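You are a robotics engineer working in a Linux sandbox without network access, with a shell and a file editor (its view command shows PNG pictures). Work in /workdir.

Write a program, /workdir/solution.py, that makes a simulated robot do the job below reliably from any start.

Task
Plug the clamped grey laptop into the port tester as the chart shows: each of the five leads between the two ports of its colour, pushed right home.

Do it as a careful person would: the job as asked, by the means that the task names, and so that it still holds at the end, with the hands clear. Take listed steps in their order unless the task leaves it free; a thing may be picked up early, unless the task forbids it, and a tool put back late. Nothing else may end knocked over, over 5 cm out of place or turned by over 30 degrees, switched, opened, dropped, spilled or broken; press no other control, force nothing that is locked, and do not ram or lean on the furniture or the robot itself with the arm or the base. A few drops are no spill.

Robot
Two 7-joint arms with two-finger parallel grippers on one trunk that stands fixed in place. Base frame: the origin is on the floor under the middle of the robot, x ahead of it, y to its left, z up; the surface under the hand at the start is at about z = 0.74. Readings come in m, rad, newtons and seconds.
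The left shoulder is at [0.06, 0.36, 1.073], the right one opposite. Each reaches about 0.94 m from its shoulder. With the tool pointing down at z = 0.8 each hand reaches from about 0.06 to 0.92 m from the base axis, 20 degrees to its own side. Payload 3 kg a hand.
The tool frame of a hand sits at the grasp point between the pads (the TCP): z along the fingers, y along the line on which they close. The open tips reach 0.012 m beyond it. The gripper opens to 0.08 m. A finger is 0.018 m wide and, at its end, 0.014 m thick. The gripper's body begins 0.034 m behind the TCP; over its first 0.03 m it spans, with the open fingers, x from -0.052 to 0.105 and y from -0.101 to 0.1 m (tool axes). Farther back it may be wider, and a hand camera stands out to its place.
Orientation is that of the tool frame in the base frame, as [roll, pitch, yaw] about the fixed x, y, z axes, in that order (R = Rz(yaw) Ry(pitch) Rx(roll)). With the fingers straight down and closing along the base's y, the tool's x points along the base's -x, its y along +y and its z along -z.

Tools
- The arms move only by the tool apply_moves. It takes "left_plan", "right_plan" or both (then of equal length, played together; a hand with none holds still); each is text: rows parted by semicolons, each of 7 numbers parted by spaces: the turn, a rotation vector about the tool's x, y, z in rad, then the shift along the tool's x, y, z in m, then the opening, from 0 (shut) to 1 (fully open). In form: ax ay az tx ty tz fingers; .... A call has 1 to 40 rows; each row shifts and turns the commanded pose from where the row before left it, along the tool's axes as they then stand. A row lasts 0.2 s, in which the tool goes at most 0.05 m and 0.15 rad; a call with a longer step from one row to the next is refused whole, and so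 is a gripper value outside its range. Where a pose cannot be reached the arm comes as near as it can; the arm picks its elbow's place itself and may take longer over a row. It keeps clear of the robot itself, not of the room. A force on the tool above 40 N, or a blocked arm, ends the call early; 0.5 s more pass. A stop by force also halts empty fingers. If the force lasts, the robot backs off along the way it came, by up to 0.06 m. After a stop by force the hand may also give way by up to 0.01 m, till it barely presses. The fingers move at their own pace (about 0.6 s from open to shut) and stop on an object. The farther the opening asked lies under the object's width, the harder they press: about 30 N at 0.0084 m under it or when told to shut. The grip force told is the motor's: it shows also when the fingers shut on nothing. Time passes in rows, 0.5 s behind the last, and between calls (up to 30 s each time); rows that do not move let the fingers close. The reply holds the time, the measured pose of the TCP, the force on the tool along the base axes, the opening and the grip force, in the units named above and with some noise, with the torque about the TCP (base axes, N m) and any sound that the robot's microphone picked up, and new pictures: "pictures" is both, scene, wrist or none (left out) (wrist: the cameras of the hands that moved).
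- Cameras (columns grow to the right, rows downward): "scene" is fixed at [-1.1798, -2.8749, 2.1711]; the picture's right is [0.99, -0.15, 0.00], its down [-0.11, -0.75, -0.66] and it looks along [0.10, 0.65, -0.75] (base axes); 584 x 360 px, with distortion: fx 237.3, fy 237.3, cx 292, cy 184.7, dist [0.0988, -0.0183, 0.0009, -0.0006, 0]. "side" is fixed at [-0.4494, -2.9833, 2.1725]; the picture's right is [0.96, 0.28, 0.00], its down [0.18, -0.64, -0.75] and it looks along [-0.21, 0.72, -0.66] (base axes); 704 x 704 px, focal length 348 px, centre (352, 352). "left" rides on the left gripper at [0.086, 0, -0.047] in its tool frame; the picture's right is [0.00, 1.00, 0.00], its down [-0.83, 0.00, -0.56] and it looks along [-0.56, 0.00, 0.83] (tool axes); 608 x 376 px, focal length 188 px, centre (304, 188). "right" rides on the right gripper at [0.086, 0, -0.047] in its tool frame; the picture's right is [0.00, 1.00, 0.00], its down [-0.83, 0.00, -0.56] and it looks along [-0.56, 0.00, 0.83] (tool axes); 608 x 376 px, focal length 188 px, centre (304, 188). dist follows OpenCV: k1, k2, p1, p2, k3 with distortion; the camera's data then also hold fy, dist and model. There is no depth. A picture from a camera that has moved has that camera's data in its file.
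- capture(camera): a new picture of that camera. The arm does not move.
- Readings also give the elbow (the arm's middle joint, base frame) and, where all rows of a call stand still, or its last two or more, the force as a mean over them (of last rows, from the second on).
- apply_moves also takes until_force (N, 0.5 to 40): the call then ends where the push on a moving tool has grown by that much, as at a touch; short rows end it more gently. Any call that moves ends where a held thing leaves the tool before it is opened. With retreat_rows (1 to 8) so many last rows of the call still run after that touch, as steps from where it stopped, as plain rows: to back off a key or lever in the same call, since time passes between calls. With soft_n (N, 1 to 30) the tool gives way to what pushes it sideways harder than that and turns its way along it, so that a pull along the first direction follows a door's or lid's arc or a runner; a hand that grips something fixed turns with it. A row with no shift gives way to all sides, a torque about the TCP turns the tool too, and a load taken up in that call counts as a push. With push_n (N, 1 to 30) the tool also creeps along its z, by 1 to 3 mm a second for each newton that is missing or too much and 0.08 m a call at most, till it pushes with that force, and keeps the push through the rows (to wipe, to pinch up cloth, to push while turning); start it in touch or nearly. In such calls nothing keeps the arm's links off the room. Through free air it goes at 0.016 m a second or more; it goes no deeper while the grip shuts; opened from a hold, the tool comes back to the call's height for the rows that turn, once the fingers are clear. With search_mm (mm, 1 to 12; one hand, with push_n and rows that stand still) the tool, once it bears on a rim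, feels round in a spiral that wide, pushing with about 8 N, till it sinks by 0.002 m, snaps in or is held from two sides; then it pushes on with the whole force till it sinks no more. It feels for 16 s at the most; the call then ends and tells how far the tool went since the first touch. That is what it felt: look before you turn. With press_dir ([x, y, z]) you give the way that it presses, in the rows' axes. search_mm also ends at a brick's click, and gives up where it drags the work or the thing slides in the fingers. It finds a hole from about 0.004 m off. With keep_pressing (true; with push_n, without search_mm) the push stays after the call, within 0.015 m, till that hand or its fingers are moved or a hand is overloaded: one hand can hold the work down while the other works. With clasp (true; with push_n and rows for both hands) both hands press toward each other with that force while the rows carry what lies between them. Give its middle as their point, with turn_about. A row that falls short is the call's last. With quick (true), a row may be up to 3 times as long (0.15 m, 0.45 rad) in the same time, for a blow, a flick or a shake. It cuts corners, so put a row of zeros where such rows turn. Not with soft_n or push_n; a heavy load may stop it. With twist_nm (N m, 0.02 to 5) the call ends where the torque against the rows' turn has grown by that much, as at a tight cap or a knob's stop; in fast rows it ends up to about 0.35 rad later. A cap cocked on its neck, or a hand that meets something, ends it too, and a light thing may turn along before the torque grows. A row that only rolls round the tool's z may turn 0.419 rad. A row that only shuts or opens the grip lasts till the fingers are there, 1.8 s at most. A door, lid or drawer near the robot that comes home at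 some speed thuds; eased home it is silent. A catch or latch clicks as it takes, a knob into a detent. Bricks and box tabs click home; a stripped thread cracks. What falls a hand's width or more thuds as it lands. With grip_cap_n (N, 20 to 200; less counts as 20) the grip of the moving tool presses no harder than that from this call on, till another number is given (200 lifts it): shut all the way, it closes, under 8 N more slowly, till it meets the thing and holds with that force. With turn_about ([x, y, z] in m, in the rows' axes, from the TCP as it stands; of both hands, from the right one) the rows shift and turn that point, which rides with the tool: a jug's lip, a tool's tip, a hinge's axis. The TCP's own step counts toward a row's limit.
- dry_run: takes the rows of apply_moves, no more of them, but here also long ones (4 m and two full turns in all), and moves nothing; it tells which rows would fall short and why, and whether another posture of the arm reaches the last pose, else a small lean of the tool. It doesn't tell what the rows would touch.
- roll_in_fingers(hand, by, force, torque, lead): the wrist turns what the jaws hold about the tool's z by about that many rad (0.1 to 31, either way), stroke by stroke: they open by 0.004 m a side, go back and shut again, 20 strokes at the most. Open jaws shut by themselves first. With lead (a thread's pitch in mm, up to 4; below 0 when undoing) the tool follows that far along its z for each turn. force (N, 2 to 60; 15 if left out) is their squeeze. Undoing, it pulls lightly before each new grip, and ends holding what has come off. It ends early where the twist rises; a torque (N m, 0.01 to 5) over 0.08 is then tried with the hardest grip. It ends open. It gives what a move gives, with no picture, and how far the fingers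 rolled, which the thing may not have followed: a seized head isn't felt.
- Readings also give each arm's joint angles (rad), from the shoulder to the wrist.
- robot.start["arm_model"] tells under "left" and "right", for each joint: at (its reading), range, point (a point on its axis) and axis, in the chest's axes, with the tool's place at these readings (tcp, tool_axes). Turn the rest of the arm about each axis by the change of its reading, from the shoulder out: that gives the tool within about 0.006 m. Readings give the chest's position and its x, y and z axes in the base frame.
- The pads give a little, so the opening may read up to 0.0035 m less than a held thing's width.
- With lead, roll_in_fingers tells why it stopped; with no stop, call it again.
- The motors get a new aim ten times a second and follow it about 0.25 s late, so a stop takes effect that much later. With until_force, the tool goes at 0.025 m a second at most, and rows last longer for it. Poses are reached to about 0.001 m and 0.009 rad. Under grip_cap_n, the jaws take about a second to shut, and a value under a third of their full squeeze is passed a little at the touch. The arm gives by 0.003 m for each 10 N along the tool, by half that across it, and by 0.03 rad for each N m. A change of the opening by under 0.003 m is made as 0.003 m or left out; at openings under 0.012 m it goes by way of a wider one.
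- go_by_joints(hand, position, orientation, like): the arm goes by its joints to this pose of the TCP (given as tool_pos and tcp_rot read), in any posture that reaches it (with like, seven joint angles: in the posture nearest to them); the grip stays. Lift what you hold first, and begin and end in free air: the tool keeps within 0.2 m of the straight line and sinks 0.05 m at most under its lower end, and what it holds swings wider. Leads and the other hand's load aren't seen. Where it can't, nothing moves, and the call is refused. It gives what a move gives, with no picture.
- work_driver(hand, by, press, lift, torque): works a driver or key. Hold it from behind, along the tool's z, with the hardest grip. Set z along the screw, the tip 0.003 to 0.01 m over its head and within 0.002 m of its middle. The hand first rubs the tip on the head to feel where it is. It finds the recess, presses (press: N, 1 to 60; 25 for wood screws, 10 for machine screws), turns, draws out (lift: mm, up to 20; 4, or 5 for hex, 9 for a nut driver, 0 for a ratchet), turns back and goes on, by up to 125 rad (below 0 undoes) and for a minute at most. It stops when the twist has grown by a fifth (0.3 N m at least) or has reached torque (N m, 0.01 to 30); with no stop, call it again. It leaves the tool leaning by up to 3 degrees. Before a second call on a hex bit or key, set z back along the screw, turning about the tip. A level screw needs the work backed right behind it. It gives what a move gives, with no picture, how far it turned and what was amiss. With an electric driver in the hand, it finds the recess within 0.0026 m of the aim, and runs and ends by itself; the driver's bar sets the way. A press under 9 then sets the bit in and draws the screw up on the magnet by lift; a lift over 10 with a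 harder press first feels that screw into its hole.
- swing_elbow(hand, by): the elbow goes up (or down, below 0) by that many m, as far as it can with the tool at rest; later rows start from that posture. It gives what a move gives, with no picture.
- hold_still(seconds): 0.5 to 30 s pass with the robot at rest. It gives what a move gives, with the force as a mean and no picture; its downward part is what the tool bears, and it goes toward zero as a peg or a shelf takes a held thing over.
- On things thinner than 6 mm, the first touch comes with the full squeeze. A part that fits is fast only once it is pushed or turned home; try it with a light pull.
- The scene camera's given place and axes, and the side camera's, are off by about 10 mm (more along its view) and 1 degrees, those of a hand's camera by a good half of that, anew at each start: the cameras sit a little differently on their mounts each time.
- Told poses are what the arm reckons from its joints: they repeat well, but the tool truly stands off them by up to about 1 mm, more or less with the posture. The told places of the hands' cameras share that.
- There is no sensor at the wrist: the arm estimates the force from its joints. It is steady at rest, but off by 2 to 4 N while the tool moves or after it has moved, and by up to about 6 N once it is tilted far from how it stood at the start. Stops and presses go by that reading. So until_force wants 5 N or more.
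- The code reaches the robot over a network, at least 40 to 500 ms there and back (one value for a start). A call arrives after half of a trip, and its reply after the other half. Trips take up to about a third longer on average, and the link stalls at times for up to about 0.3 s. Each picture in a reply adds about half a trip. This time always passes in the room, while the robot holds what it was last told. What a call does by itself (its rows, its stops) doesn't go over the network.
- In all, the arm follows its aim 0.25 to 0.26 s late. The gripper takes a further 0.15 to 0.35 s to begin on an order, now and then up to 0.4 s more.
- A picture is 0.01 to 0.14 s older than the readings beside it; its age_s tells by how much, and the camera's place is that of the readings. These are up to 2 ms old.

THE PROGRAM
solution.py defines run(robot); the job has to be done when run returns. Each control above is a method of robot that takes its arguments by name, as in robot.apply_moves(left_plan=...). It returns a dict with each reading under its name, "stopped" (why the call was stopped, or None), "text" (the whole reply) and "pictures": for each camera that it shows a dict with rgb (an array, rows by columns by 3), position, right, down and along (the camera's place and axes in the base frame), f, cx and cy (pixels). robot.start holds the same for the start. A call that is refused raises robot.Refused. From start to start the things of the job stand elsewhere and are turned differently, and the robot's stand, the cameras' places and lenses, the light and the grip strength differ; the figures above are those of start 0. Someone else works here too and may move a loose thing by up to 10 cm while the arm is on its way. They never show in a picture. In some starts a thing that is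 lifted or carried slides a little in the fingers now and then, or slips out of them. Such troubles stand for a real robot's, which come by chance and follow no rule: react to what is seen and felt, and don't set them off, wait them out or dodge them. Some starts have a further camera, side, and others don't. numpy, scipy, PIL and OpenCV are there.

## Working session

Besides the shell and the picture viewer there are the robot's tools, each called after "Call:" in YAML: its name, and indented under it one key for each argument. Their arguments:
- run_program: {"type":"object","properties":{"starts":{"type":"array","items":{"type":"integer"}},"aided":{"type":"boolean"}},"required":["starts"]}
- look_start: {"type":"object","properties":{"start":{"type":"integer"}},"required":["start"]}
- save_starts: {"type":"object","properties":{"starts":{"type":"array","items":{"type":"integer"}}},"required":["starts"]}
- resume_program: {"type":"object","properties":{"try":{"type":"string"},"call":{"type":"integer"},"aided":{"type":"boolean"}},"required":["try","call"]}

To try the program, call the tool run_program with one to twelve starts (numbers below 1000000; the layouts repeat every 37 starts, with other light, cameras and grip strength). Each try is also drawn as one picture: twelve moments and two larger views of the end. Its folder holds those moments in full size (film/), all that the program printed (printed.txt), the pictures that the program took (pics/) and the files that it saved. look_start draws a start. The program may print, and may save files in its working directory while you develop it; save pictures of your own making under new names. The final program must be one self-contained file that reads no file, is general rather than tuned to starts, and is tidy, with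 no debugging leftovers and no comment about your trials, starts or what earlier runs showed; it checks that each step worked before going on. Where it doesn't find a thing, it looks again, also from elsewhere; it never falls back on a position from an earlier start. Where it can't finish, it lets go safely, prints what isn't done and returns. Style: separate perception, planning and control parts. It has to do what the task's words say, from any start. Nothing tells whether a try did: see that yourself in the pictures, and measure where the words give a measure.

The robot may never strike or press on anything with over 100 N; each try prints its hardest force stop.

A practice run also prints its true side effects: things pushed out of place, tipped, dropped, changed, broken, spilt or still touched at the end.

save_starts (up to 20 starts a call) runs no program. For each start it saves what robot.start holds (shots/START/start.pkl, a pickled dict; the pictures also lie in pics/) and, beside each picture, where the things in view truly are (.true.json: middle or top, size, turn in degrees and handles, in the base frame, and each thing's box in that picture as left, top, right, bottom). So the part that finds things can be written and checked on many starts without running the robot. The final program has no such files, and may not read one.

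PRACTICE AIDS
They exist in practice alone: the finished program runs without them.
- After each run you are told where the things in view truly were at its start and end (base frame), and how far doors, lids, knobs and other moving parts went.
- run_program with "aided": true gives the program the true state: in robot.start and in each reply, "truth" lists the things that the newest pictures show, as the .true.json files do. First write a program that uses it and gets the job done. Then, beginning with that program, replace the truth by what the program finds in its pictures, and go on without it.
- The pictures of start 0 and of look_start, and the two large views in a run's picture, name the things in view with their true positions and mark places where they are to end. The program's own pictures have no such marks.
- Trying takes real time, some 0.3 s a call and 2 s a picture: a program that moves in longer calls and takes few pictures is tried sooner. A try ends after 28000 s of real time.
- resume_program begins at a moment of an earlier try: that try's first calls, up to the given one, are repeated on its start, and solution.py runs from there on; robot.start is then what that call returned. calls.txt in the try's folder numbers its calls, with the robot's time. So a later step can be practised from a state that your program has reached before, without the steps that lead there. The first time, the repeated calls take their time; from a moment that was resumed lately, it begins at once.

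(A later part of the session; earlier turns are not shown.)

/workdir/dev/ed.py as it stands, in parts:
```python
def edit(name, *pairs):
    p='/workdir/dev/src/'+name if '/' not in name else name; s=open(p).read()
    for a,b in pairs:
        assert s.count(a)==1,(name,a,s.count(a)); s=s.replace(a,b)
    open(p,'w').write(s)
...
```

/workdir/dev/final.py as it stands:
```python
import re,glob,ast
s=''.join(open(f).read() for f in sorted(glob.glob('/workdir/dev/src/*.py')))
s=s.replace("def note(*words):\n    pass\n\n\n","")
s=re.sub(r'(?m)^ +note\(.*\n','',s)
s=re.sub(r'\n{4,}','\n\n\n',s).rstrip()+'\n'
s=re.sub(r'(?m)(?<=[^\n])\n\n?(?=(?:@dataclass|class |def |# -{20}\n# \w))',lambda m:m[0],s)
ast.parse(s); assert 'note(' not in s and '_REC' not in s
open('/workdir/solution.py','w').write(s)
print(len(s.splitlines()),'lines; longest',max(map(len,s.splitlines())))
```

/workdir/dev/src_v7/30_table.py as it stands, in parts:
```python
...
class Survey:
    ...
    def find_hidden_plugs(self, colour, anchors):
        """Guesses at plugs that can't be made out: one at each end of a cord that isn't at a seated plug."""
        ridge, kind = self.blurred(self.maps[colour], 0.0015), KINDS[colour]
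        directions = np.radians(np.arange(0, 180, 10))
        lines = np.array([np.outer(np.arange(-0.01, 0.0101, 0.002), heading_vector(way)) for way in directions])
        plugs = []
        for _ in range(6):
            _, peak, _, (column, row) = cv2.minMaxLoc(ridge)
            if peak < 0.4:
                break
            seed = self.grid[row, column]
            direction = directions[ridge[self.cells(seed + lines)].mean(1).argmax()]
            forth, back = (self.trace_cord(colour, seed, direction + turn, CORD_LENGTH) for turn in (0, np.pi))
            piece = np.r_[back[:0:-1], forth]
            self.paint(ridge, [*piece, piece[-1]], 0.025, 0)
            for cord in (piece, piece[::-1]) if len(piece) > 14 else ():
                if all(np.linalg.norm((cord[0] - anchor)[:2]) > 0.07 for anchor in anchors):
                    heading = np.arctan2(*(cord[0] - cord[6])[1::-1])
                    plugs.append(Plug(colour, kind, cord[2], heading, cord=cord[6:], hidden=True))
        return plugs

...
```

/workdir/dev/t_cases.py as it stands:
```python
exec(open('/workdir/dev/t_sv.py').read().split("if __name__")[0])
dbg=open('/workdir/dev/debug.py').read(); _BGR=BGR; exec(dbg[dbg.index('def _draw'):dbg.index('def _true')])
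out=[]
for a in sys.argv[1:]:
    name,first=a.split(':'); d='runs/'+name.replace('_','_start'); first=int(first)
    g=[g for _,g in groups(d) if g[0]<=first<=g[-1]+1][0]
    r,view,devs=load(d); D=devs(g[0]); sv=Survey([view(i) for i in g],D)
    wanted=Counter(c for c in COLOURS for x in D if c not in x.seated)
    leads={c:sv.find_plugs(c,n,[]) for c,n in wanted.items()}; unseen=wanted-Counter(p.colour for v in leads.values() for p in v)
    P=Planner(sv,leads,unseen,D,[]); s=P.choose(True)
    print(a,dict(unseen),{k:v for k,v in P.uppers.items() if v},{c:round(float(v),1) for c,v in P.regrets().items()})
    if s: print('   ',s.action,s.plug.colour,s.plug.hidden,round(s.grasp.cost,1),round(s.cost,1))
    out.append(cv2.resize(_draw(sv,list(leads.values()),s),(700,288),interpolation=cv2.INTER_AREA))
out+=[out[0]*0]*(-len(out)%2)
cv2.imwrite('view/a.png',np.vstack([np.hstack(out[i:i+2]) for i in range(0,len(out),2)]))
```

```bash
cd /workdir; cat > /tmp/e.py <<'EOF'
exec(open('/workdir/dev/ed.py').read())
edit('30_table.py',("""            for cord in (piece, piece[::-1]) if len(piece) > 14 else ():
""","""            like_a_seam = colour == 'white' and np.ptp(piece[:, 1]) < 0.008
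            for cord in (piece, piece[::-1]) if len(piece) > 14 and not like_a_seam else ():
"""))
s=open('/workdir/dev/final.py').read()
s=s.replace("s=''.join(open(f).read() for f in","s='\\n\\n\\n'.join(open(f).read().strip('\\n') for f in")
open('/workdir/dev/final.py','w').write(s)
EOF
python3 /tmp/e.py; dev/build.sh dev/debug.py; OMP_NUM_THREADS=1 python3 dev/t_cases.py 035_53:198 035_53:209 034_31:60 | cut -c1-150; python3 dev/final.py; cp solution.py dev/solution_final1.py
python3 - <<'EOF'
import ast,re,builtins,symtable
src=open('/workdir/solution.py').read(); t=ast.parse(src)
defs=[n.name for n in ast.walk(t) if isinstance(n,(ast.FunctionDef,ast.ClassDef))]+[x.id for n in ast.walk(t) if isinstance(n,ast.Assign) for x in n.targets if isinstance(x,ast.Name) and x.id.isupper()]
print('unused',[d for d in defs if len(re.findall(r'\b'+d+r'\b',src))<2])
g={}; exec(src,g)
def walk(s):
    for y in s.get_symbols():
        if y.is_global() and y.is_referenced() and y.get_name() not in g and not hasattr(builtins,y.get_name()): print('undefined',y.get_name())
    for c in s.get_children(): walk(c)
walk(symtable.symtable(src,'s','exec'))
print([l for l in src.splitlines() if re.search(r'open\(|truth|pickle|imwrite|#',l) and not l.startswith('# ---')])
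print([l.strip() for l in src.splitlines() if 'print(' in l]); print('MAX_STEPS',g['Job'].MAX_STEPS)
EOF
```

```text
035_53:198 {'white': 1} {'white': {'yellow': 0.3, 'blue': 0.3}} {'white': 0.0}
    drag white True 8.1 15.2
035_53:209 {'white': 1} {'white': {'yellow': 0.3, 'blue': 0.3}} {'white': 0.0}
    drag white True 8.4 15.2
034_31:60 {'blue': 2} {'blue': {'white': 1.0}, 'red': {'green': 1.0}, 'white': {'blue': 1.0}, 'green': {'red': 1.0}} {'blue': 0.0, 'red': 5.6, 'white'
    drag blue True 0.0 6.4
1800 lines; longest 119
unused []
['# Dimensions of the things and of the hand (m)', '# Perception', '# Planning', '# Control']
["print(f'The {side} arm keeps its posture:', refusal)", "print('Not done: the ports were not found, so nothing was plugged in.')", "print('A move was refused:', refusal)", 'print(f"Not done: the {colour} lead is not in the {\'laptop\' if device is job.devices[0] else \'tester\'}.")']
MAX_STEPS 60
```

Call:
run_program:
  starts: [1000,1004,1008,1012,1017,1021,1025,1028,1031,1035,1038,1043]

```text
start 1000: the program ran to its end; ended at 1095 s after 492 calls; force stops 0; side effects: none; picture: runs/036_start1000/film.png
truly, at the start (base frame, m): yellow power lead middle [0.449, 0.113, 0.743]; yellow power plug middle [0.494, -0.011, 0.745], turned -149.0 degrees; yellow power plug middle [0.461, -0.03, 0.745], turned -149.0 degrees; blue network lead middle [0.403, -0.223, 0.745]; blue network plug middle [0.503, -0.12, 0.747], turned -35.0 degrees; blue network plug middle [0.474, -0.1, 0.747], turned -30.0 degrees; red screen lead middle [0.383, 0.167, 0.743]; red screen plug middle [0.424, 0.033, 0.745], turned -170.0 degrees; red screen plug middle [0.387, 0.026, 0.745], turned -170.0 degrees; white data lead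 middle [0.355, -0.226, 0.744]; white data plug middle [0.4, -0.093, 0.745], turned -17.0 degrees; white data plug middle [0.363, -0.087, 0.745], turned -13.0 degrees; green sound lead middle [0.324, 0.225, 0.742]; port test chart middle [0.786, -0.235, 0.873], turned -90.0 degrees
truly, at the end (base frame, m): yellow power lead middle [0.465, 0.043, 0.766]; yellow power plug middle [0.563, 0.21, 0.792], turned -89.0 degrees; yellow power plug middle [0.564, -0.138, 0.792], turned -90.0 degrees; blue network lead middle [0.506, 0.06, 0.78]; blue network plug middle [0.566, -0.095, 0.792], turned -92.0 degrees; blue network plug middle [0.566, 0.168, 0.792], turned 91.0 degrees; red screen lead middle [0.483, -0.07, 0.765]; red screen plug middle [0.563, 0.126, 0.792], turned -89.0 degrees; red screen plug middle [0.563, -0.263, 0.792], turned -91.0 degrees; white data lead middle [0.497, -0.04, 0.796]; white data plug middle [0.563, -0.18, 0.792], turned 90.0 degrees; white data plug middle [0.563, 0.084, 0.792], turned 90.0 degrees; green sound lead middle [0.446, -0.087, 0.767]; green sound plug middle [0.567, 0.042, 0.792], turned -90.0 degrees; green sound plug middle [0.567, -0.222, 0.792], turned -90.0 degrees

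start 1004: the program ran to its end; ended at 1042 s after 467 calls; force stops 0; side effects: none; picture: runs/036_start1004/film.png
truly, at the start (base frame, m): yellow power lead middle [0.699, 0.216, 0.743]; yellow power plug middle [0.678, 0.077, 0.745], turned 163.0 degrees; yellow power plug middle [0.641, 0.088, 0.745], turned 163.0 degrees; blue network lead middle [0.663, -0.276, 0.743]; blue network plug middle [0.677, -0.134, 0.747], turned 2.0 degrees; blue network plug middle [0.639, -0.135, 0.747], turned 2.0 degrees; red screen lead middle [0.613, 0.206, 0.743]; red screen plug middle [0.561, 0.076, 0.745], turned 151.0 degrees; red screen plug middle [0.528, 0.094, 0.745], turned 151.0 degrees; white data lead middle [0.502, -0.233, 0.743]; white data plug middle [0.542, -0.097, 0.745], turned -9.0 degrees; white data plug middle [0.505, -0.092, 0.745], turned -9.0 degrees; green sound lead middle [0.446, 0.139, 0.742]; green sound plug middle [0.505, 0.009, 0.745], turned -163.0 degrees; green sound plug middle [0.469, -0.002, 0.745], turned -163.0 degrees
truly, at the end (base frame, m): yellow power lead middle [0.613, 0.086, 0.766]; yellow power plug middle [0.714, 0.26, 0.792], turned -90.0 degrees; yellow power plug middle [0.713, -0.087, 0.792], turned -92.0 degrees; blue network lead middle [0.597, 0.09, 0.766]; blue network plug middle [0.716, -0.045, 0.792], turned -90.0 degrees; blue network plug middle [0.716, 0.218, 0.792], turned -90.0 degrees; red screen lead middle [0.623, -0.016, 0.779]; red screen plug middle [0.713, 0.176, 0.792], turned -89.0 degrees; red screen plug middle [0.713, -0.214, 0.792], turned -90.0 degrees; white data lead middle [0.599, -0.002, 0.77]; white data plug middle [0.713, -0.129, 0.792], turned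 -91.0 degrees; white data plug middle [0.713, 0.134, 0.792], turned -90.0 degrees; green sound lead middle [0.654, -0.003, 0.771]; green sound plug middle [0.717, -0.172, 0.792], turned -90.0 degrees; green sound plug middle [0.717, 0.092, 0.792], turned -90.0 degrees

start 1008: the program ran to its end; ended at 1261 s after 536 calls; force stops 0; side effects: none; picture: runs/036_start1008/film.png
truly, at the start (base frame, m): yellow power lead middle [0.687, 0.238, 0.743]; yellow power plug middle [0.684, 0.096, 0.745], turned 143.0 degrees; yellow power plug middle [0.654, 0.119, 0.745], turned 143.0 degrees; blue network lead middle [0.659, -0.283, 0.743]; blue network plug middle [0.635, -0.142, 0.747], turned 17.0 degrees; blue network plug middle [0.599, -0.154, 0.747], turned 17.0 degrees; red screen lead middle [0.612, 0.079, 0.743]; red screen plug middle [0.625, -0.063, 0.745], turned 156.0 degrees; red screen plug middle [0.591, -0.048, 0.745], turned 156.0 degrees; white data lead middle [0.465, -0.209, 0.743]; white data plug middle [0.518, -0.078, 0.745], turned -14.0 degrees; white data plug middle [0.482, -0.069, 0.745], turned -14.0 degrees; green sound lead middle [0.415, 0.224, 0.742]; green sound plug middle [0.475, 0.095, 0.745], turned -162.0 degrees; green sound plug middle [0.439, 0.083, 0.745], turned -162.0 degrees; port test chart middle [0.947, -0.225, 0.873], turned -90.0 degrees
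truly, at the end (base frame, m): yellow power lead middle [0.644, 0.036, 0.776]; yellow power plug middle [0.714, -0.137, 0.792], turned -91.0 degrees; yellow power plug middle [0.714, 0.21, 0.792], turned -89.0 degrees; blue network lead middle [0.595, 0.036, 0.766]; blue network plug middle [0.716, -0.095, 0.792], turned -90.0 degrees; blue network plug middle [0.716, 0.168, 0.792], turned -90.0 degrees; red screen lead middle [0.637, -0.067, 0.773]; red screen plug middle [0.713, 0.126, 0.792], turned -89.0 degrees; red screen plug middle [0.713, -0.262, 0.792], turned 86.0 degrees; white data lead middle [0.593, -0.048, 0.767]; white data plug middle [0.713, -0.179, 0.792], turned -90.0 degrees; white data plug middle [0.713, 0.084, 0.792], turned -88.0 degrees; green sound lead middle [0.596, -0.077, 0.772]; green sound plug middle [0.717, 0.042, 0.792], turned -90.0 degrees; green sound plug middle [0.717, -0.222, 0.792], turned -90.0 degrees

start 1012: the program ran to its end; ended at 1461 s after 582 calls; force stops 0; side effects: none; picture: runs/036_start1012/film.png
truly, at the start (base frame, m): yellow power lead middle [0.581, 0.169, 0.743]; yellow power plug middle [0.662, 0.053, 0.745], turned -153.0 degrees; yellow power plug middle [0.628, 0.036, 0.745], turned -153.0 degrees; blue network lead middle [0.694, -0.125, 0.794]; blue network plug middle [0.683, -0.014, 0.747], turned 29.0 degrees; blue network plug middle [0.65, -0.032, 0.747], turned 29.0 degrees; red screen lead middle [0.452, 0.191, 0.743]; red screen plug middle [0.513, 0.064, 0.745], turned -162.0 degrees; red screen plug middle [0.476, 0.053, 0.745], turned -162.0 degrees; white data lead middle [0.547, -0.3, 0.743]; white data plug middle [0.491, -0.171, 0.745],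 turned 31.0 degrees; white data plug middle [0.459, -0.19, 0.745], turned 31.0 degrees; green sound lead middle [0.494, 0.133, 0.744]; green sound plug middle [0.564, 0.01, 0.745], turned -157.0 degrees; green sound plug middle [0.529, -0.004, 0.745], turned -157.0 degrees
truly, at the end (base frame, m): yellow power lead middle [0.59, 0.025, 0.773]; yellow power plug middle [0.663, 0.21, 0.792], turned -90.0 degrees; yellow power plug middle [0.663, -0.137, 0.792], turned -92.0 degrees; blue network lead middle [0.557, 0.027, 0.756]; blue network plug middle [0.666, -0.096, 0.792], turned 90.0 degrees; blue network plug middle [0.666, 0.168, 0.792], turned -91.0 degrees; red screen lead middle [0.573, -0.06, 0.771]; red screen plug middle [0.663, 0.125, 0.792], turned -89.0 degrees; red screen plug middle [0.662, -0.262, 0.792], turned -95.0 degrees; white data lead middle [0.556, -0.041, 0.779]; white data plug middle [0.663, -0.18, 0.793], turned 90.0 degrees; white data plug middle [0.663, 0.084, 0.792], turned -89.0 degrees; green sound lead middle [0.546, -0.08, 0.762]; green sound plug middle [0.667, 0.042, 0.792], turned -90.0 degrees; green sound plug middle [0.667, -0.222, 0.792], turned -90.0 degrees

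start 1017: the program ran to its end; ended at 1009 s after 429 calls; force stops 0; side effects: none; picture: runs/036_start1017/film.png
truly, at the start (base frame, m): yellow power lead middle [0.772, 0.175, 0.786]; yellow power plug middle [0.71, 0.064, 0.745], turned 143.0 degrees; yellow power plug middle [0.68, 0.087, 0.745], turned 143.0 degrees; blue network lead middle [0.747, -0.194, 0.743]; blue network plug middle [0.701, -0.059, 0.747], turned 26.0 degrees; blue network plug middle [0.667, -0.076, 0.747], turned 26.0 degrees; red screen lead middle [0.625, 0.301, 0.743]; red screen plug middle [0.646, 0.162, 0.745], turned -179.0 degrees; red screen plug middle [0.608, 0.161, 0.745], turned -179.0 degrees; white data lead middle [0.517, -0.049, 0.743]; white data plug middle [0.579, 0.078, 0.745], turned -18.0 degrees; white data plug middle [0.543, 0.089, 0.745], turned -18.0 degrees; green sound lead middle [0.52, 0.311, 0.742]; green sound plug middle [0.532, 0.168, 0.745], turned 177.0 degrees; green sound plug middle [0.494, 0.17, 0.745], turned 177.0 degrees; port test chart middle [0.993, -0.084, 0.873], turned -92.0 degrees
truly, at the end (base frame, m): yellow power lead middle [0.661, 0.187, 0.765]; yellow power plug middle [0.764, 0.36, 0.792], turned -89.0 degrees; yellow power plug middle [0.764, 0.012, 0.792], turned -118.0 degrees; blue network lead middle [0.645, 0.175, 0.767]; blue network plug middle [0.765, 0.054, 0.793], turned -90.0 degrees; blue network plug middle [0.766, 0.318, 0.792], turned -90.0 degrees; red screen lead middle [0.694, 0.081, 0.768]; red screen plug middle [0.763, 0.276, 0.792], turned -89.0 degrees; red screen plug middle [0.763, -0.114, 0.792], turned -91.0 degrees; white data lead middle [0.644, 0.104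, 0.766]; white data plug middle [0.763, -0.03, 0.792], turned -90.0 degrees; white data plug middle [0.763, 0.233, 0.792], turned -88.0 degrees; green sound lead middle [0.664, 0.081, 0.776]; green sound plug middle [0.767, 0.192, 0.792], turned -90.0 degrees; green sound plug middle [0.767, -0.072, 0.792], turned -90.0 degrees

start 1021: the program ran to its end; ended at 1053 s after 400 calls; force stops 0; side effects: none; picture: runs/036_start1021/film.png
truly, at the start (base frame, m): yellow power lead middle [0.483, 0.212, 0.743]; yellow power plug middle [0.494, 0.072, 0.745], turned 177.0 degrees; yellow power plug middle [0.456, 0.074, 0.745], turned 177.0 degrees; blue network lead middle [0.494, -0.247, 0.743]; blue network plug middle [0.527, -0.108, 0.747], turned -5.0 degrees; blue network plug middle [0.489, -0.105, 0.747], turned -5.0 degrees; red screen lead middle [0.392, 0.254, 0.743]; red screen plug middle [0.408, 0.114, 0.745], turned 179.0 degrees; white data plug middle [0.382, -0.047, 0.745], turned -37.0 degrees; port test chart middle [0.797, -0.175, 0.873], turned -90.0 degrees
truly, at the end (base frame, m): yellow power lead middle [0.463, 0.081, 0.766]; yellow power plug middle [0.563, 0.259, 0.792], turned -87.0 degrees; yellow power plug middle [0.564, -0.088, 0.792], turned -91.0 degrees; blue network lead middle [0.445, 0.09, 0.765]; blue network plug middle [0.566, -0.045, 0.792], turned -92.0 degrees; blue network plug middle [0.566, 0.218, 0.792], turned -89.0 degrees; red screen lead middle [0.477, -0.02, 0.778]; red screen plug middle [0.563, 0.176, 0.792], turned -89.0 degrees; red screen plug middle [0.563, -0.214, 0.793], turned -90.0 degrees; white data lead middle [0.444, 0.002, 0.765]; white data plug middle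 [0.563, -0.129, 0.792], turned -92.0 degrees; white data plug middle [0.563, 0.134, 0.792], turned -90.0 degrees; green sound lead middle [0.446, -0.04, 0.766]; green sound plug middle [0.567, 0.092, 0.792], turned -90.0 degrees; green sound plug middle [0.567, -0.172, 0.792], turned -90.0 degrees

start 1025: the program ran to its end; ended at 1840 s after 784 calls; force stops 0; side effects: none; picture: runs/036_start1025/film.png
truly, at the start (base frame, m): yellow power lead middle [0.668, 0.208, 0.743]; yellow power plug middle [0.666, 0.067, 0.745], turned 171.0 degrees; yellow power plug middle [0.628, 0.072, 0.745], turned 171.0 degrees; blue network lead middle [0.741, -0.107, 0.794]; blue network plug middle [0.711, 0.008, 0.747], turned 32.0 degrees; blue network plug middle [0.679, -0.012, 0.748], turned 32.0 degrees; red screen lead middle [0.617, 0.052, 0.743]; red screen plug middle [0.659, -0.082, 0.745], turned 161.0 degrees; red screen plug middle [0.624, -0.07, 0.745], turned 161.0 degrees; white data lead middle [0.575, -0.277, 0.743]; white data plug middle [0.541, -0.14, 0.745], turned 22.0 degrees; white data plug middle [0.505, -0.154, 0.745], turned 22.0 degrees; green sound lead middle [0.566, 0.142, 0.744]; green sound plug middle [0.583, 0.0, 0.745], turned 145.0 degrees; green sound plug middle [0.552, 0.022, 0.745], turned 145.0 degrees
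truly, at the end (base frame, m): yellow power lead middle [0.628, 0.03, 0.773]; yellow power plug middle [0.714, 0.21, 0.792], turned -89.0 degrees; yellow power plug middle [0.714, -0.138, 0.792], turned -90.0 degrees; blue network lead middle [0.627, 0.055, 0.773]; blue network plug middle [0.716, -0.096, 0.792], turned -90.0 degrees; blue network plug middle [0.716, 0.168, 0.792], turned -91.0 degrees; red screen lead middle [0.641, -0.064, 0.78]; red screen plug middle [0.713, -0.264, 0.792], turned 91.0 degrees; red screen plug middle [0.713, 0.125, 0.791], turned -86.0 degrees; white data lead middle [0.594, -0.049, 0.768]; white data plug middle [0.713, -0.18, 0.792], turned -91.0 degrees; white data plug middle [0.713, 0.084, 0.793], turned -89.0 degrees; green sound lead middle [0.602, -0.113, 0.768]; green sound plug middle [0.717, 0.042, 0.792], turned -90.0 degrees; green sound plug middle [0.717, -0.222, 0.792], turned -90.0 degrees

start 1028: the program ran to its end; ended at 1377 s after 617 calls; force stops 0; side effects: none; picture: runs/036_start1028/film.png
truly, at the start (base frame, m): yellow power lead middle [0.531, 0.19, 0.745]; yellow power plug middle [0.54, 0.05, 0.745], turned 175.0 degrees; yellow power plug middle [0.501, 0.052, 0.745], turned 173.0 degrees; blue network lead middle [0.533, -0.263, 0.744]; blue network plug middle [0.511, -0.122, 0.747], turned 16.0 degrees; blue network plug middle [0.475, -0.133, 0.747], turned 17.0 degrees; red screen lead middle [0.511, 0.089, 0.744]; red screen plug middle [0.511, -0.049, 0.745], turned -178.0 degrees; red screen plug middle [0.474, -0.046, 0.745], turned 171.0 degrees; white data lead middle [0.469, -0.244, 0.743]; port test chart middle [0.797, -0.225, 0.873], turned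 -90.0 degrees
truly, at the end (base frame, m): yellow power lead middle [0.468, 0.034, 0.768]; yellow power plug middle [0.564, 0.21, 0.792], turned -90.0 degrees; yellow power plug middle [0.564, -0.138, 0.792], turned -90.0 degrees; blue network lead middle [0.445, 0.037, 0.768]; blue network plug middle [0.566, 0.168, 0.792], turned 90.0 degrees; blue network plug middle [0.567, -0.096, 0.792], turned 90.0 degrees; red screen lead middle [0.494, -0.059, 0.763]; red screen plug middle [0.563, 0.126, 0.792], turned -90.0 degrees; red screen plug middle [0.563, -0.263, 0.792], turned -92.0 degrees; white data lead middle [0.445, -0.05, 0.767]; white data plug middle [0.563, -0.179, 0.792], turned -90.0 degrees; white data plug middle [0.563, 0.084, 0.792], turned -88.0 degrees; green sound lead middle [0.447, -0.087, 0.768]; green sound plug middle [0.567, 0.042, 0.792], turned -90.0 degrees; green sound plug middle [0.567, -0.222, 0.792], turned -90.0 degrees

start 1031: the program ran to its end; ended at 962 s after 405 calls; force stops 0; side effects: none; picture: runs/036_start1031/film.png
truly, at the start (base frame, m): yellow power lead middle [0.457, 0.131, 0.746]; yellow power plug middle [0.567, 0.034, 0.746], turned -132.0 degrees; yellow power plug middle [0.527, 0.018, 0.747], turned -136.0 degrees; blue network lead middle [0.723, -0.083, 0.806]; blue network plug middle [0.649, -0.009, 0.747], turned 34.0 degrees; blue network plug middle [0.617, -0.03, 0.747], turned 34.0 degrees; red screen lead middle [0.525, 0.067, 0.743]; red screen plug middle [0.463, -0.058, 0.745], turned 147.0 degrees; red screen plug middle [0.431, -0.038, 0.745], turned 145.0 degrees; white data lead middle [0.466, -0.27, 0.743]; white data plug middle [0.461, -0.13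, 0.745], turned 10.0 degrees; white data plug middle [0.423, -0.136, 0.745], turned 10.0 degrees; green sound lead middle [0.398, 0.246, 0.743]; green sound plug middle [0.387, 0.103, 0.745], turned 168.0 degrees; green sound plug middle [0.35, 0.112, 0.745], turned 168.0 degrees; port test chart middle [0.847, -0.225, 0.873], turned -90.0 degrees
truly, at the end (base frame, m): yellow power lead middle [0.547, 0.057, 0.775]; yellow power plug middle [0.613, -0.137, 0.792], turned -93.0 degrees; yellow power plug middle [0.613, 0.209, 0.792], turned -87.0 degrees; blue network lead middle [0.529, 0.062, 0.773]; blue network plug middle [0.616, -0.096, 0.792], turned 89.0 degrees; blue network plug middle [0.616, 0.167, 0.792], turned 92.0 degrees; red screen lead middle [0.546, -0.069, 0.767]; red screen plug middle [0.613, 0.126, 0.792], turned -89.0 degrees; red screen plug middle [0.613, -0.263, 0.792], turned -92.0 degrees; white data lead middle [0.494, -0.052, 0.767]; white data plug middle [0.613, -0.18, 0.792], turned -91.0 degrees; white data plug middle [0.613, 0.083, 0.792], turned -88.0 degrees; green sound lead middle [0.507, -0.097, 0.763]; green sound plug middle [0.617, 0.042, 0.792], turned 90.0 degrees; green sound plug middle [0.617, -0.222, 0.792], turned 90.0 degrees

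start 1035: the program ran to its end; ended at 1480 s after 592 calls; force stops 0; side effects: none; picture: runs/036_start1035/film.png
truly, at the start (base frame, m): yellow power lead middle [0.581, 0.252, 0.743]; yellow power plug middle [0.593, 0.111, 0.745], turned 152.0 degrees; yellow power plug middle [0.559, 0.129, 0.745], turned 152.0 degrees; blue network lead middle [0.485, -0.294, 0.744]; blue network plug middle [0.575, -0.178, 0.747], turned -35.0 degrees; blue network plug middle [0.535, -0.166, 0.747], turned -35.0 degrees; red screen lead middle [0.416, 0.215, 0.743]; red screen plug middle [0.46, 0.082, 0.745], turned -169.0 degrees; red screen plug middle [0.422, 0.075, 0.745], turned -169.0 degrees; white data lead middle [0.467, -0.291, 0.744]; white data plug middle [0.462, -0.152, 0.745], turned 8.0 degrees; white data plug middle [0.429, -0.156, 0.745], turned 17.0 degrees; green sound lead middle [0.346, 0.082, 0.742]; green sound plug middle [0.376, -0.057, 0.745], turned -175.0 degrees; port test chart middle [0.852, -0.185, 0.873], turned -90.0 degrees
truly, at the end (base frame, m): yellow power lead middle [0.517, 0.08, 0.765]; yellow power plug middle [0.613, 0.26, 0.792], turned -89.0 degrees; yellow power plug middle [0.614, -0.088, 0.792], turned -90.0 degrees; blue network lead middle [0.495, 0.089, 0.766]; blue network plug middle [0.616, -0.046, 0.793], turned -90.0 degrees; blue network plug middle [0.616, 0.218, 0.792], turned -90.0 degrees; red screen lead middle [0.532, -0.02, 0.767]; red screen plug middle [0.613, 0.176, 0.792], turned -89.0 degrees; red screen plug middle [0.614, -0.214, 0.792], turned -90.0 degrees; white data lead middle [0.493, 0.001, 0.764]; white data plug middle [0.613, -0.129, 0.792], turned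 -91.0 degrees; white data plug middle [0.613, 0.134, 0.792], turned -90.0 degrees; green sound lead middle [0.496, -0.04, 0.767]; green sound plug middle [0.617, 0.092, 0.792], turned -90.0 degrees; green sound plug middle [0.617, -0.172, 0.792], turned -90.0 degrees

start 1038: the program ran to its end; ended at 898 s after 380 calls; force stops 0; side effects: none; picture: runs/036_start1038/film.png
truly, at the start (base frame, m): yellow power lead middle [0.724, 0.218, 0.743]; yellow power plug middle [0.686, 0.083, 0.745], turned 156.0 degrees; yellow power plug middle [0.651, 0.098, 0.745], turned 157.0 degrees; blue network lead middle [0.617, -0.165, 0.743]; blue network plug middle [0.627, -0.023, 0.747], turned 3.0 degrees; blue network plug middle [0.59, -0.025, 0.747], turned 3.0 degrees; red screen lead middle [0.581, 0.262, 0.743]; red screen plug middle [0.57, 0.122, 0.745], turned 168.0 degrees; red screen plug middle [0.533, 0.13, 0.745], turned 168.0 degrees; white data lead middle [0.459, -0.134, 0.743]; white data plug middle [0.521, -0.008, 0.745], turned -18.0 degrees; white data plug middle [0.485, 0.004, 0.745], turned -18.0 degrees; green sound lead middle [0.461, 0.384, 0.742]; green sound plug middle [0.477, 0.242, 0.745], turned 179.0 degrees; green sound plug middle [0.439, 0.242, 0.745], turned 179.0 degrees
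truly, at the end (base frame, m): yellow power lead middle [0.615, 0.185, 0.765]; yellow power plug middle [0.714, 0.36, 0.792], turned -89.0 degrees; yellow power plug middle [0.714, 0.012, 0.792], turned -91.0 degrees; blue network lead middle [0.596, 0.187, 0.763]; blue network plug middle [0.716, 0.054, 0.792], turned -91.0 degrees; blue network plug middle [0.716, 0.318, 0.792], turned -88.0 degrees; red screen lead middle [0.63, 0.083, 0.774]; red screen plug middle [0.713, 0.276, 0.792], turned -90.0 degrees; red screen plug middle [0.713, -0.114, 0.792], turned -91.0 degrees; white data lead middle [0.597, 0.096, 0.777]; white data plug middle [0.713, -0.03, 0.792], turned -91.0 degrees; white data plug middle [0.713, 0.234, 0.792], turned 90.0 degrees; green sound lead middle [0.597, 0.063, 0.766]; green sound plug middle [0.717, 0.192, 0.792], turned -90.0 degrees; green sound plug middle [0.717, -0.072, 0.792], turned -90.0 degrees

start 1043: the program ran to its end; ended at 1292 s after 541 calls; force stops 0; side effects: none; picture: runs/036_start1043/film.png
truly, at the start (base frame, m): yellow power lead middle [0.572, 0.288, 0.743]; yellow power plug middle [0.625, 0.157, 0.745], turned -164.0 degrees; yellow power plug middle [0.59, 0.15, 0.746], turned -174.0 degrees; blue network lead middle [0.487, -0.179, 0.745]; blue network plug middle [0.592, -0.079, 0.747], turned -31.0 degrees; blue network plug middle [0.548, -0.051, 0.747], turned -41.0 degrees; red screen lead middle [0.533, 0.202, 0.743]; red screen plug middle [0.531, 0.062, 0.745], turned 172.0 degrees; red screen plug middle [0.493, 0.067, 0.745], turned 172.0 degrees; white data lead middle [0.509, -0.145, 0.743]; white data plug middle [0.484, -0.006, 0.745], turned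 18.0 degrees; white data plug middle [0.448, -0.018, 0.745], turned 16.0 degrees; green sound lead middle [0.438, 0.275, 0.742]; green sound plug middle [0.455, 0.133, 0.745], turned 179.0 degrees; port test chart middle [0.894, -0.173, 0.873], turned -91.0 degrees; yellow cloth middle [0.616, -0.595, 0.755], its own corners [[0.574, -0.55, 0.741], [0.534, -0.619, 0.748], [0.714, -0.673, 0.741], [0.639, -0.533, 0.741]], 30% lying open
truly, at the end (base frame, m): yellow power lead middle [0.571, 0.09, 0.763]; yellow power plug middle [0.664, 0.26, 0.792], turned -87.0 degrees; yellow power plug middle [0.664, -0.087, 0.792], turned -91.0 degrees; blue network lead middle [0.545, 0.083, 0.764]; blue network plug middle [0.666, -0.046, 0.792], turned -91.0 degrees; blue network plug middle [0.666, 0.218, 0.792], turned -89.0 degrees; red screen lead middle [0.576, -0.019, 0.776]; red screen plug middle [0.663, 0.176, 0.791], turned -90.0 degrees; red screen plug middle [0.663, -0.213, 0.792], turned -91.0 degrees; white data lead middle [0.545, 0.002, 0.764]; white data plug middle [0.663, -0.129, 0.792], turned -91.0 degrees; white data plug middle [0.663, 0.134, 0.791], turned -89.0 degrees; green sound lead middle [0.549, -0.049, 0.765]; green sound plug middle [0.667, 0.092, 0.792], turned -90.0 degrees; green sound plug middle [0.667, -0.172, 0.792], turned -90.0 degrees
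```

```bash
cd /workdir; cmp solution.py dev/solution_final1.py && echo "solution.py is the evaluated file"; ls runs/036_start1012 runs/036_start1012/film; for d in runs/036_*; do echo "$d printed: $(wc -c < $d/printed.txt) bytes"; done; cat runs/036_*/printed.txt | sort | uniq -c | head; head -5 runs/036_start1012/calls.txt | cut -c1-250; grep -c -i -E "thud|left the tool|pop" runs/036_*/calls.txt
```

```text
solution.py is the evaluated file
runs/036_start1012:
calls.txt
film
film.png
pics
printed.txt
solution.py

runs/036_start1012/film:
00_0s.png
01_44s.png
02_100s.png
03_162s.png
04_240s.png
05_347s.png
06_481s.png
07_668s.png
08_929s.png
09_1091s.png
10_1280s.png
11_1461s.png
runs/036_start1000 printed: 0 bytes
runs/036_start1004 printed: 0 bytes
runs/036_start1008 printed: 0 bytes
runs/036_start1012 printed: 0 bytes
runs/036_start1017 printed: 0 bytes
runs/036_start1021 printed: 0 bytes
runs/036_start1025 printed: 0 bytes
runs/036_start1028 printed: 0 bytes
runs/036_start1031 printed: 0 bytes
runs/036_start1035 printed: 0 bytes
runs/036_start1038 printed: 0 bytes
runs/036_start1043 printed: 0 bytes
1 1.9 s apply_moves
2 2.4 s capture
3 3.1 s capture
4 5.6 s apply_moves
5 6.1 s capture
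runs/036_start1000/calls.txt:0
runs/036_start1004/calls.txt:0
runs/036_start1008/calls.txt:0
runs/036_start1012/calls.txt:0
runs/036_start1017/calls.txt:0
runs/036_start1021/calls.txt:0
runs/036_start1025/calls.txt:0
runs/036_start1028/calls.txt:0
runs/036_start1031/calls.txt:0
runs/036_start1035/calls.txt:0
runs/036_start1038/calls.txt:0
runs/036_start1043/calls.txt:0
```

View /workdir/runs/036_start1012/film.png

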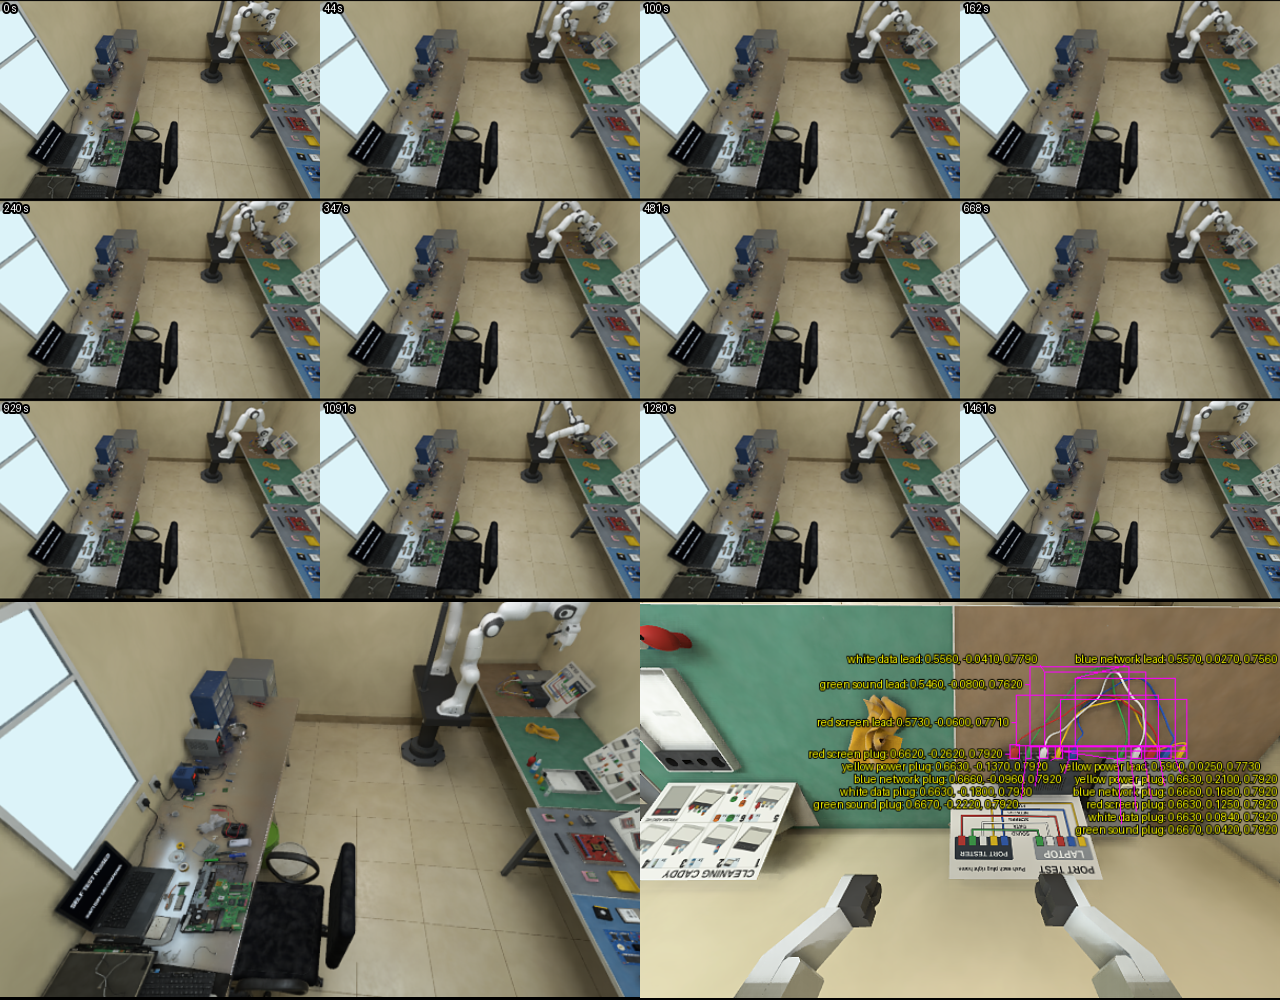

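```bash
cd /workdir; python3 - <<'EOF'
import glob,cv2,numpy as np
rows=[]
for d in sorted(glob.glob('runs/036_*')):
    pair=[]
    for s in ('left','right'):
        f=sorted(glob.glob(f'{d}/pics/*_{s}.png'),key=lambda p:int(p.split('/')[-1].split('_')[0]))[-1]
        im=cv2.imread(f)[::-1,::-1][30:376,184:424]; im=np.clip(im*1.3,0,255).astype(np.uint8).copy()
        cv2.putText(im,d[-4:]+' '+s[0],(4,338),0,0.55,(0,255,255),2); pair.append(im)
    rows.append(np.hstack(pair))
cv2.imwrite('view/a.png',np.vstack([np.hstack(rows[i:i+4]) for i in range(0,12,4)]))
EOF
```

```text
(no output)
```

View /workdir/view/a.png

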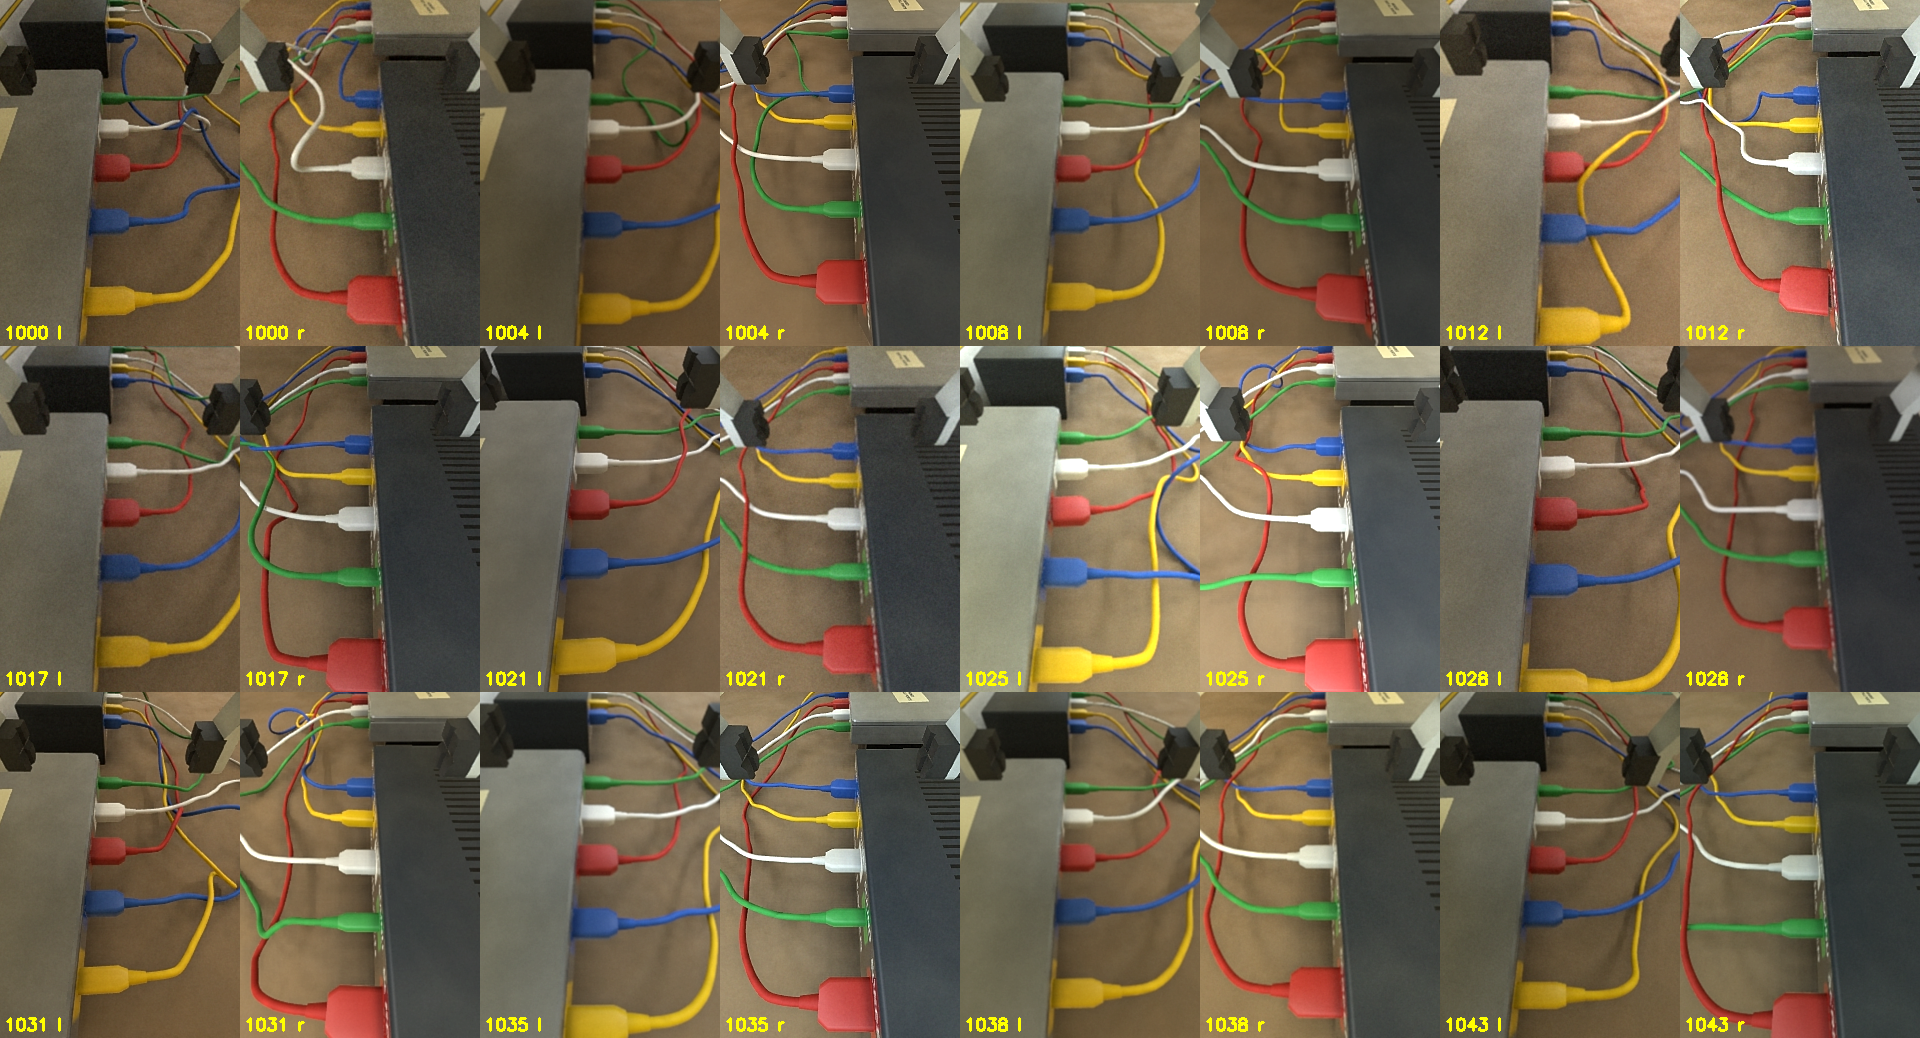

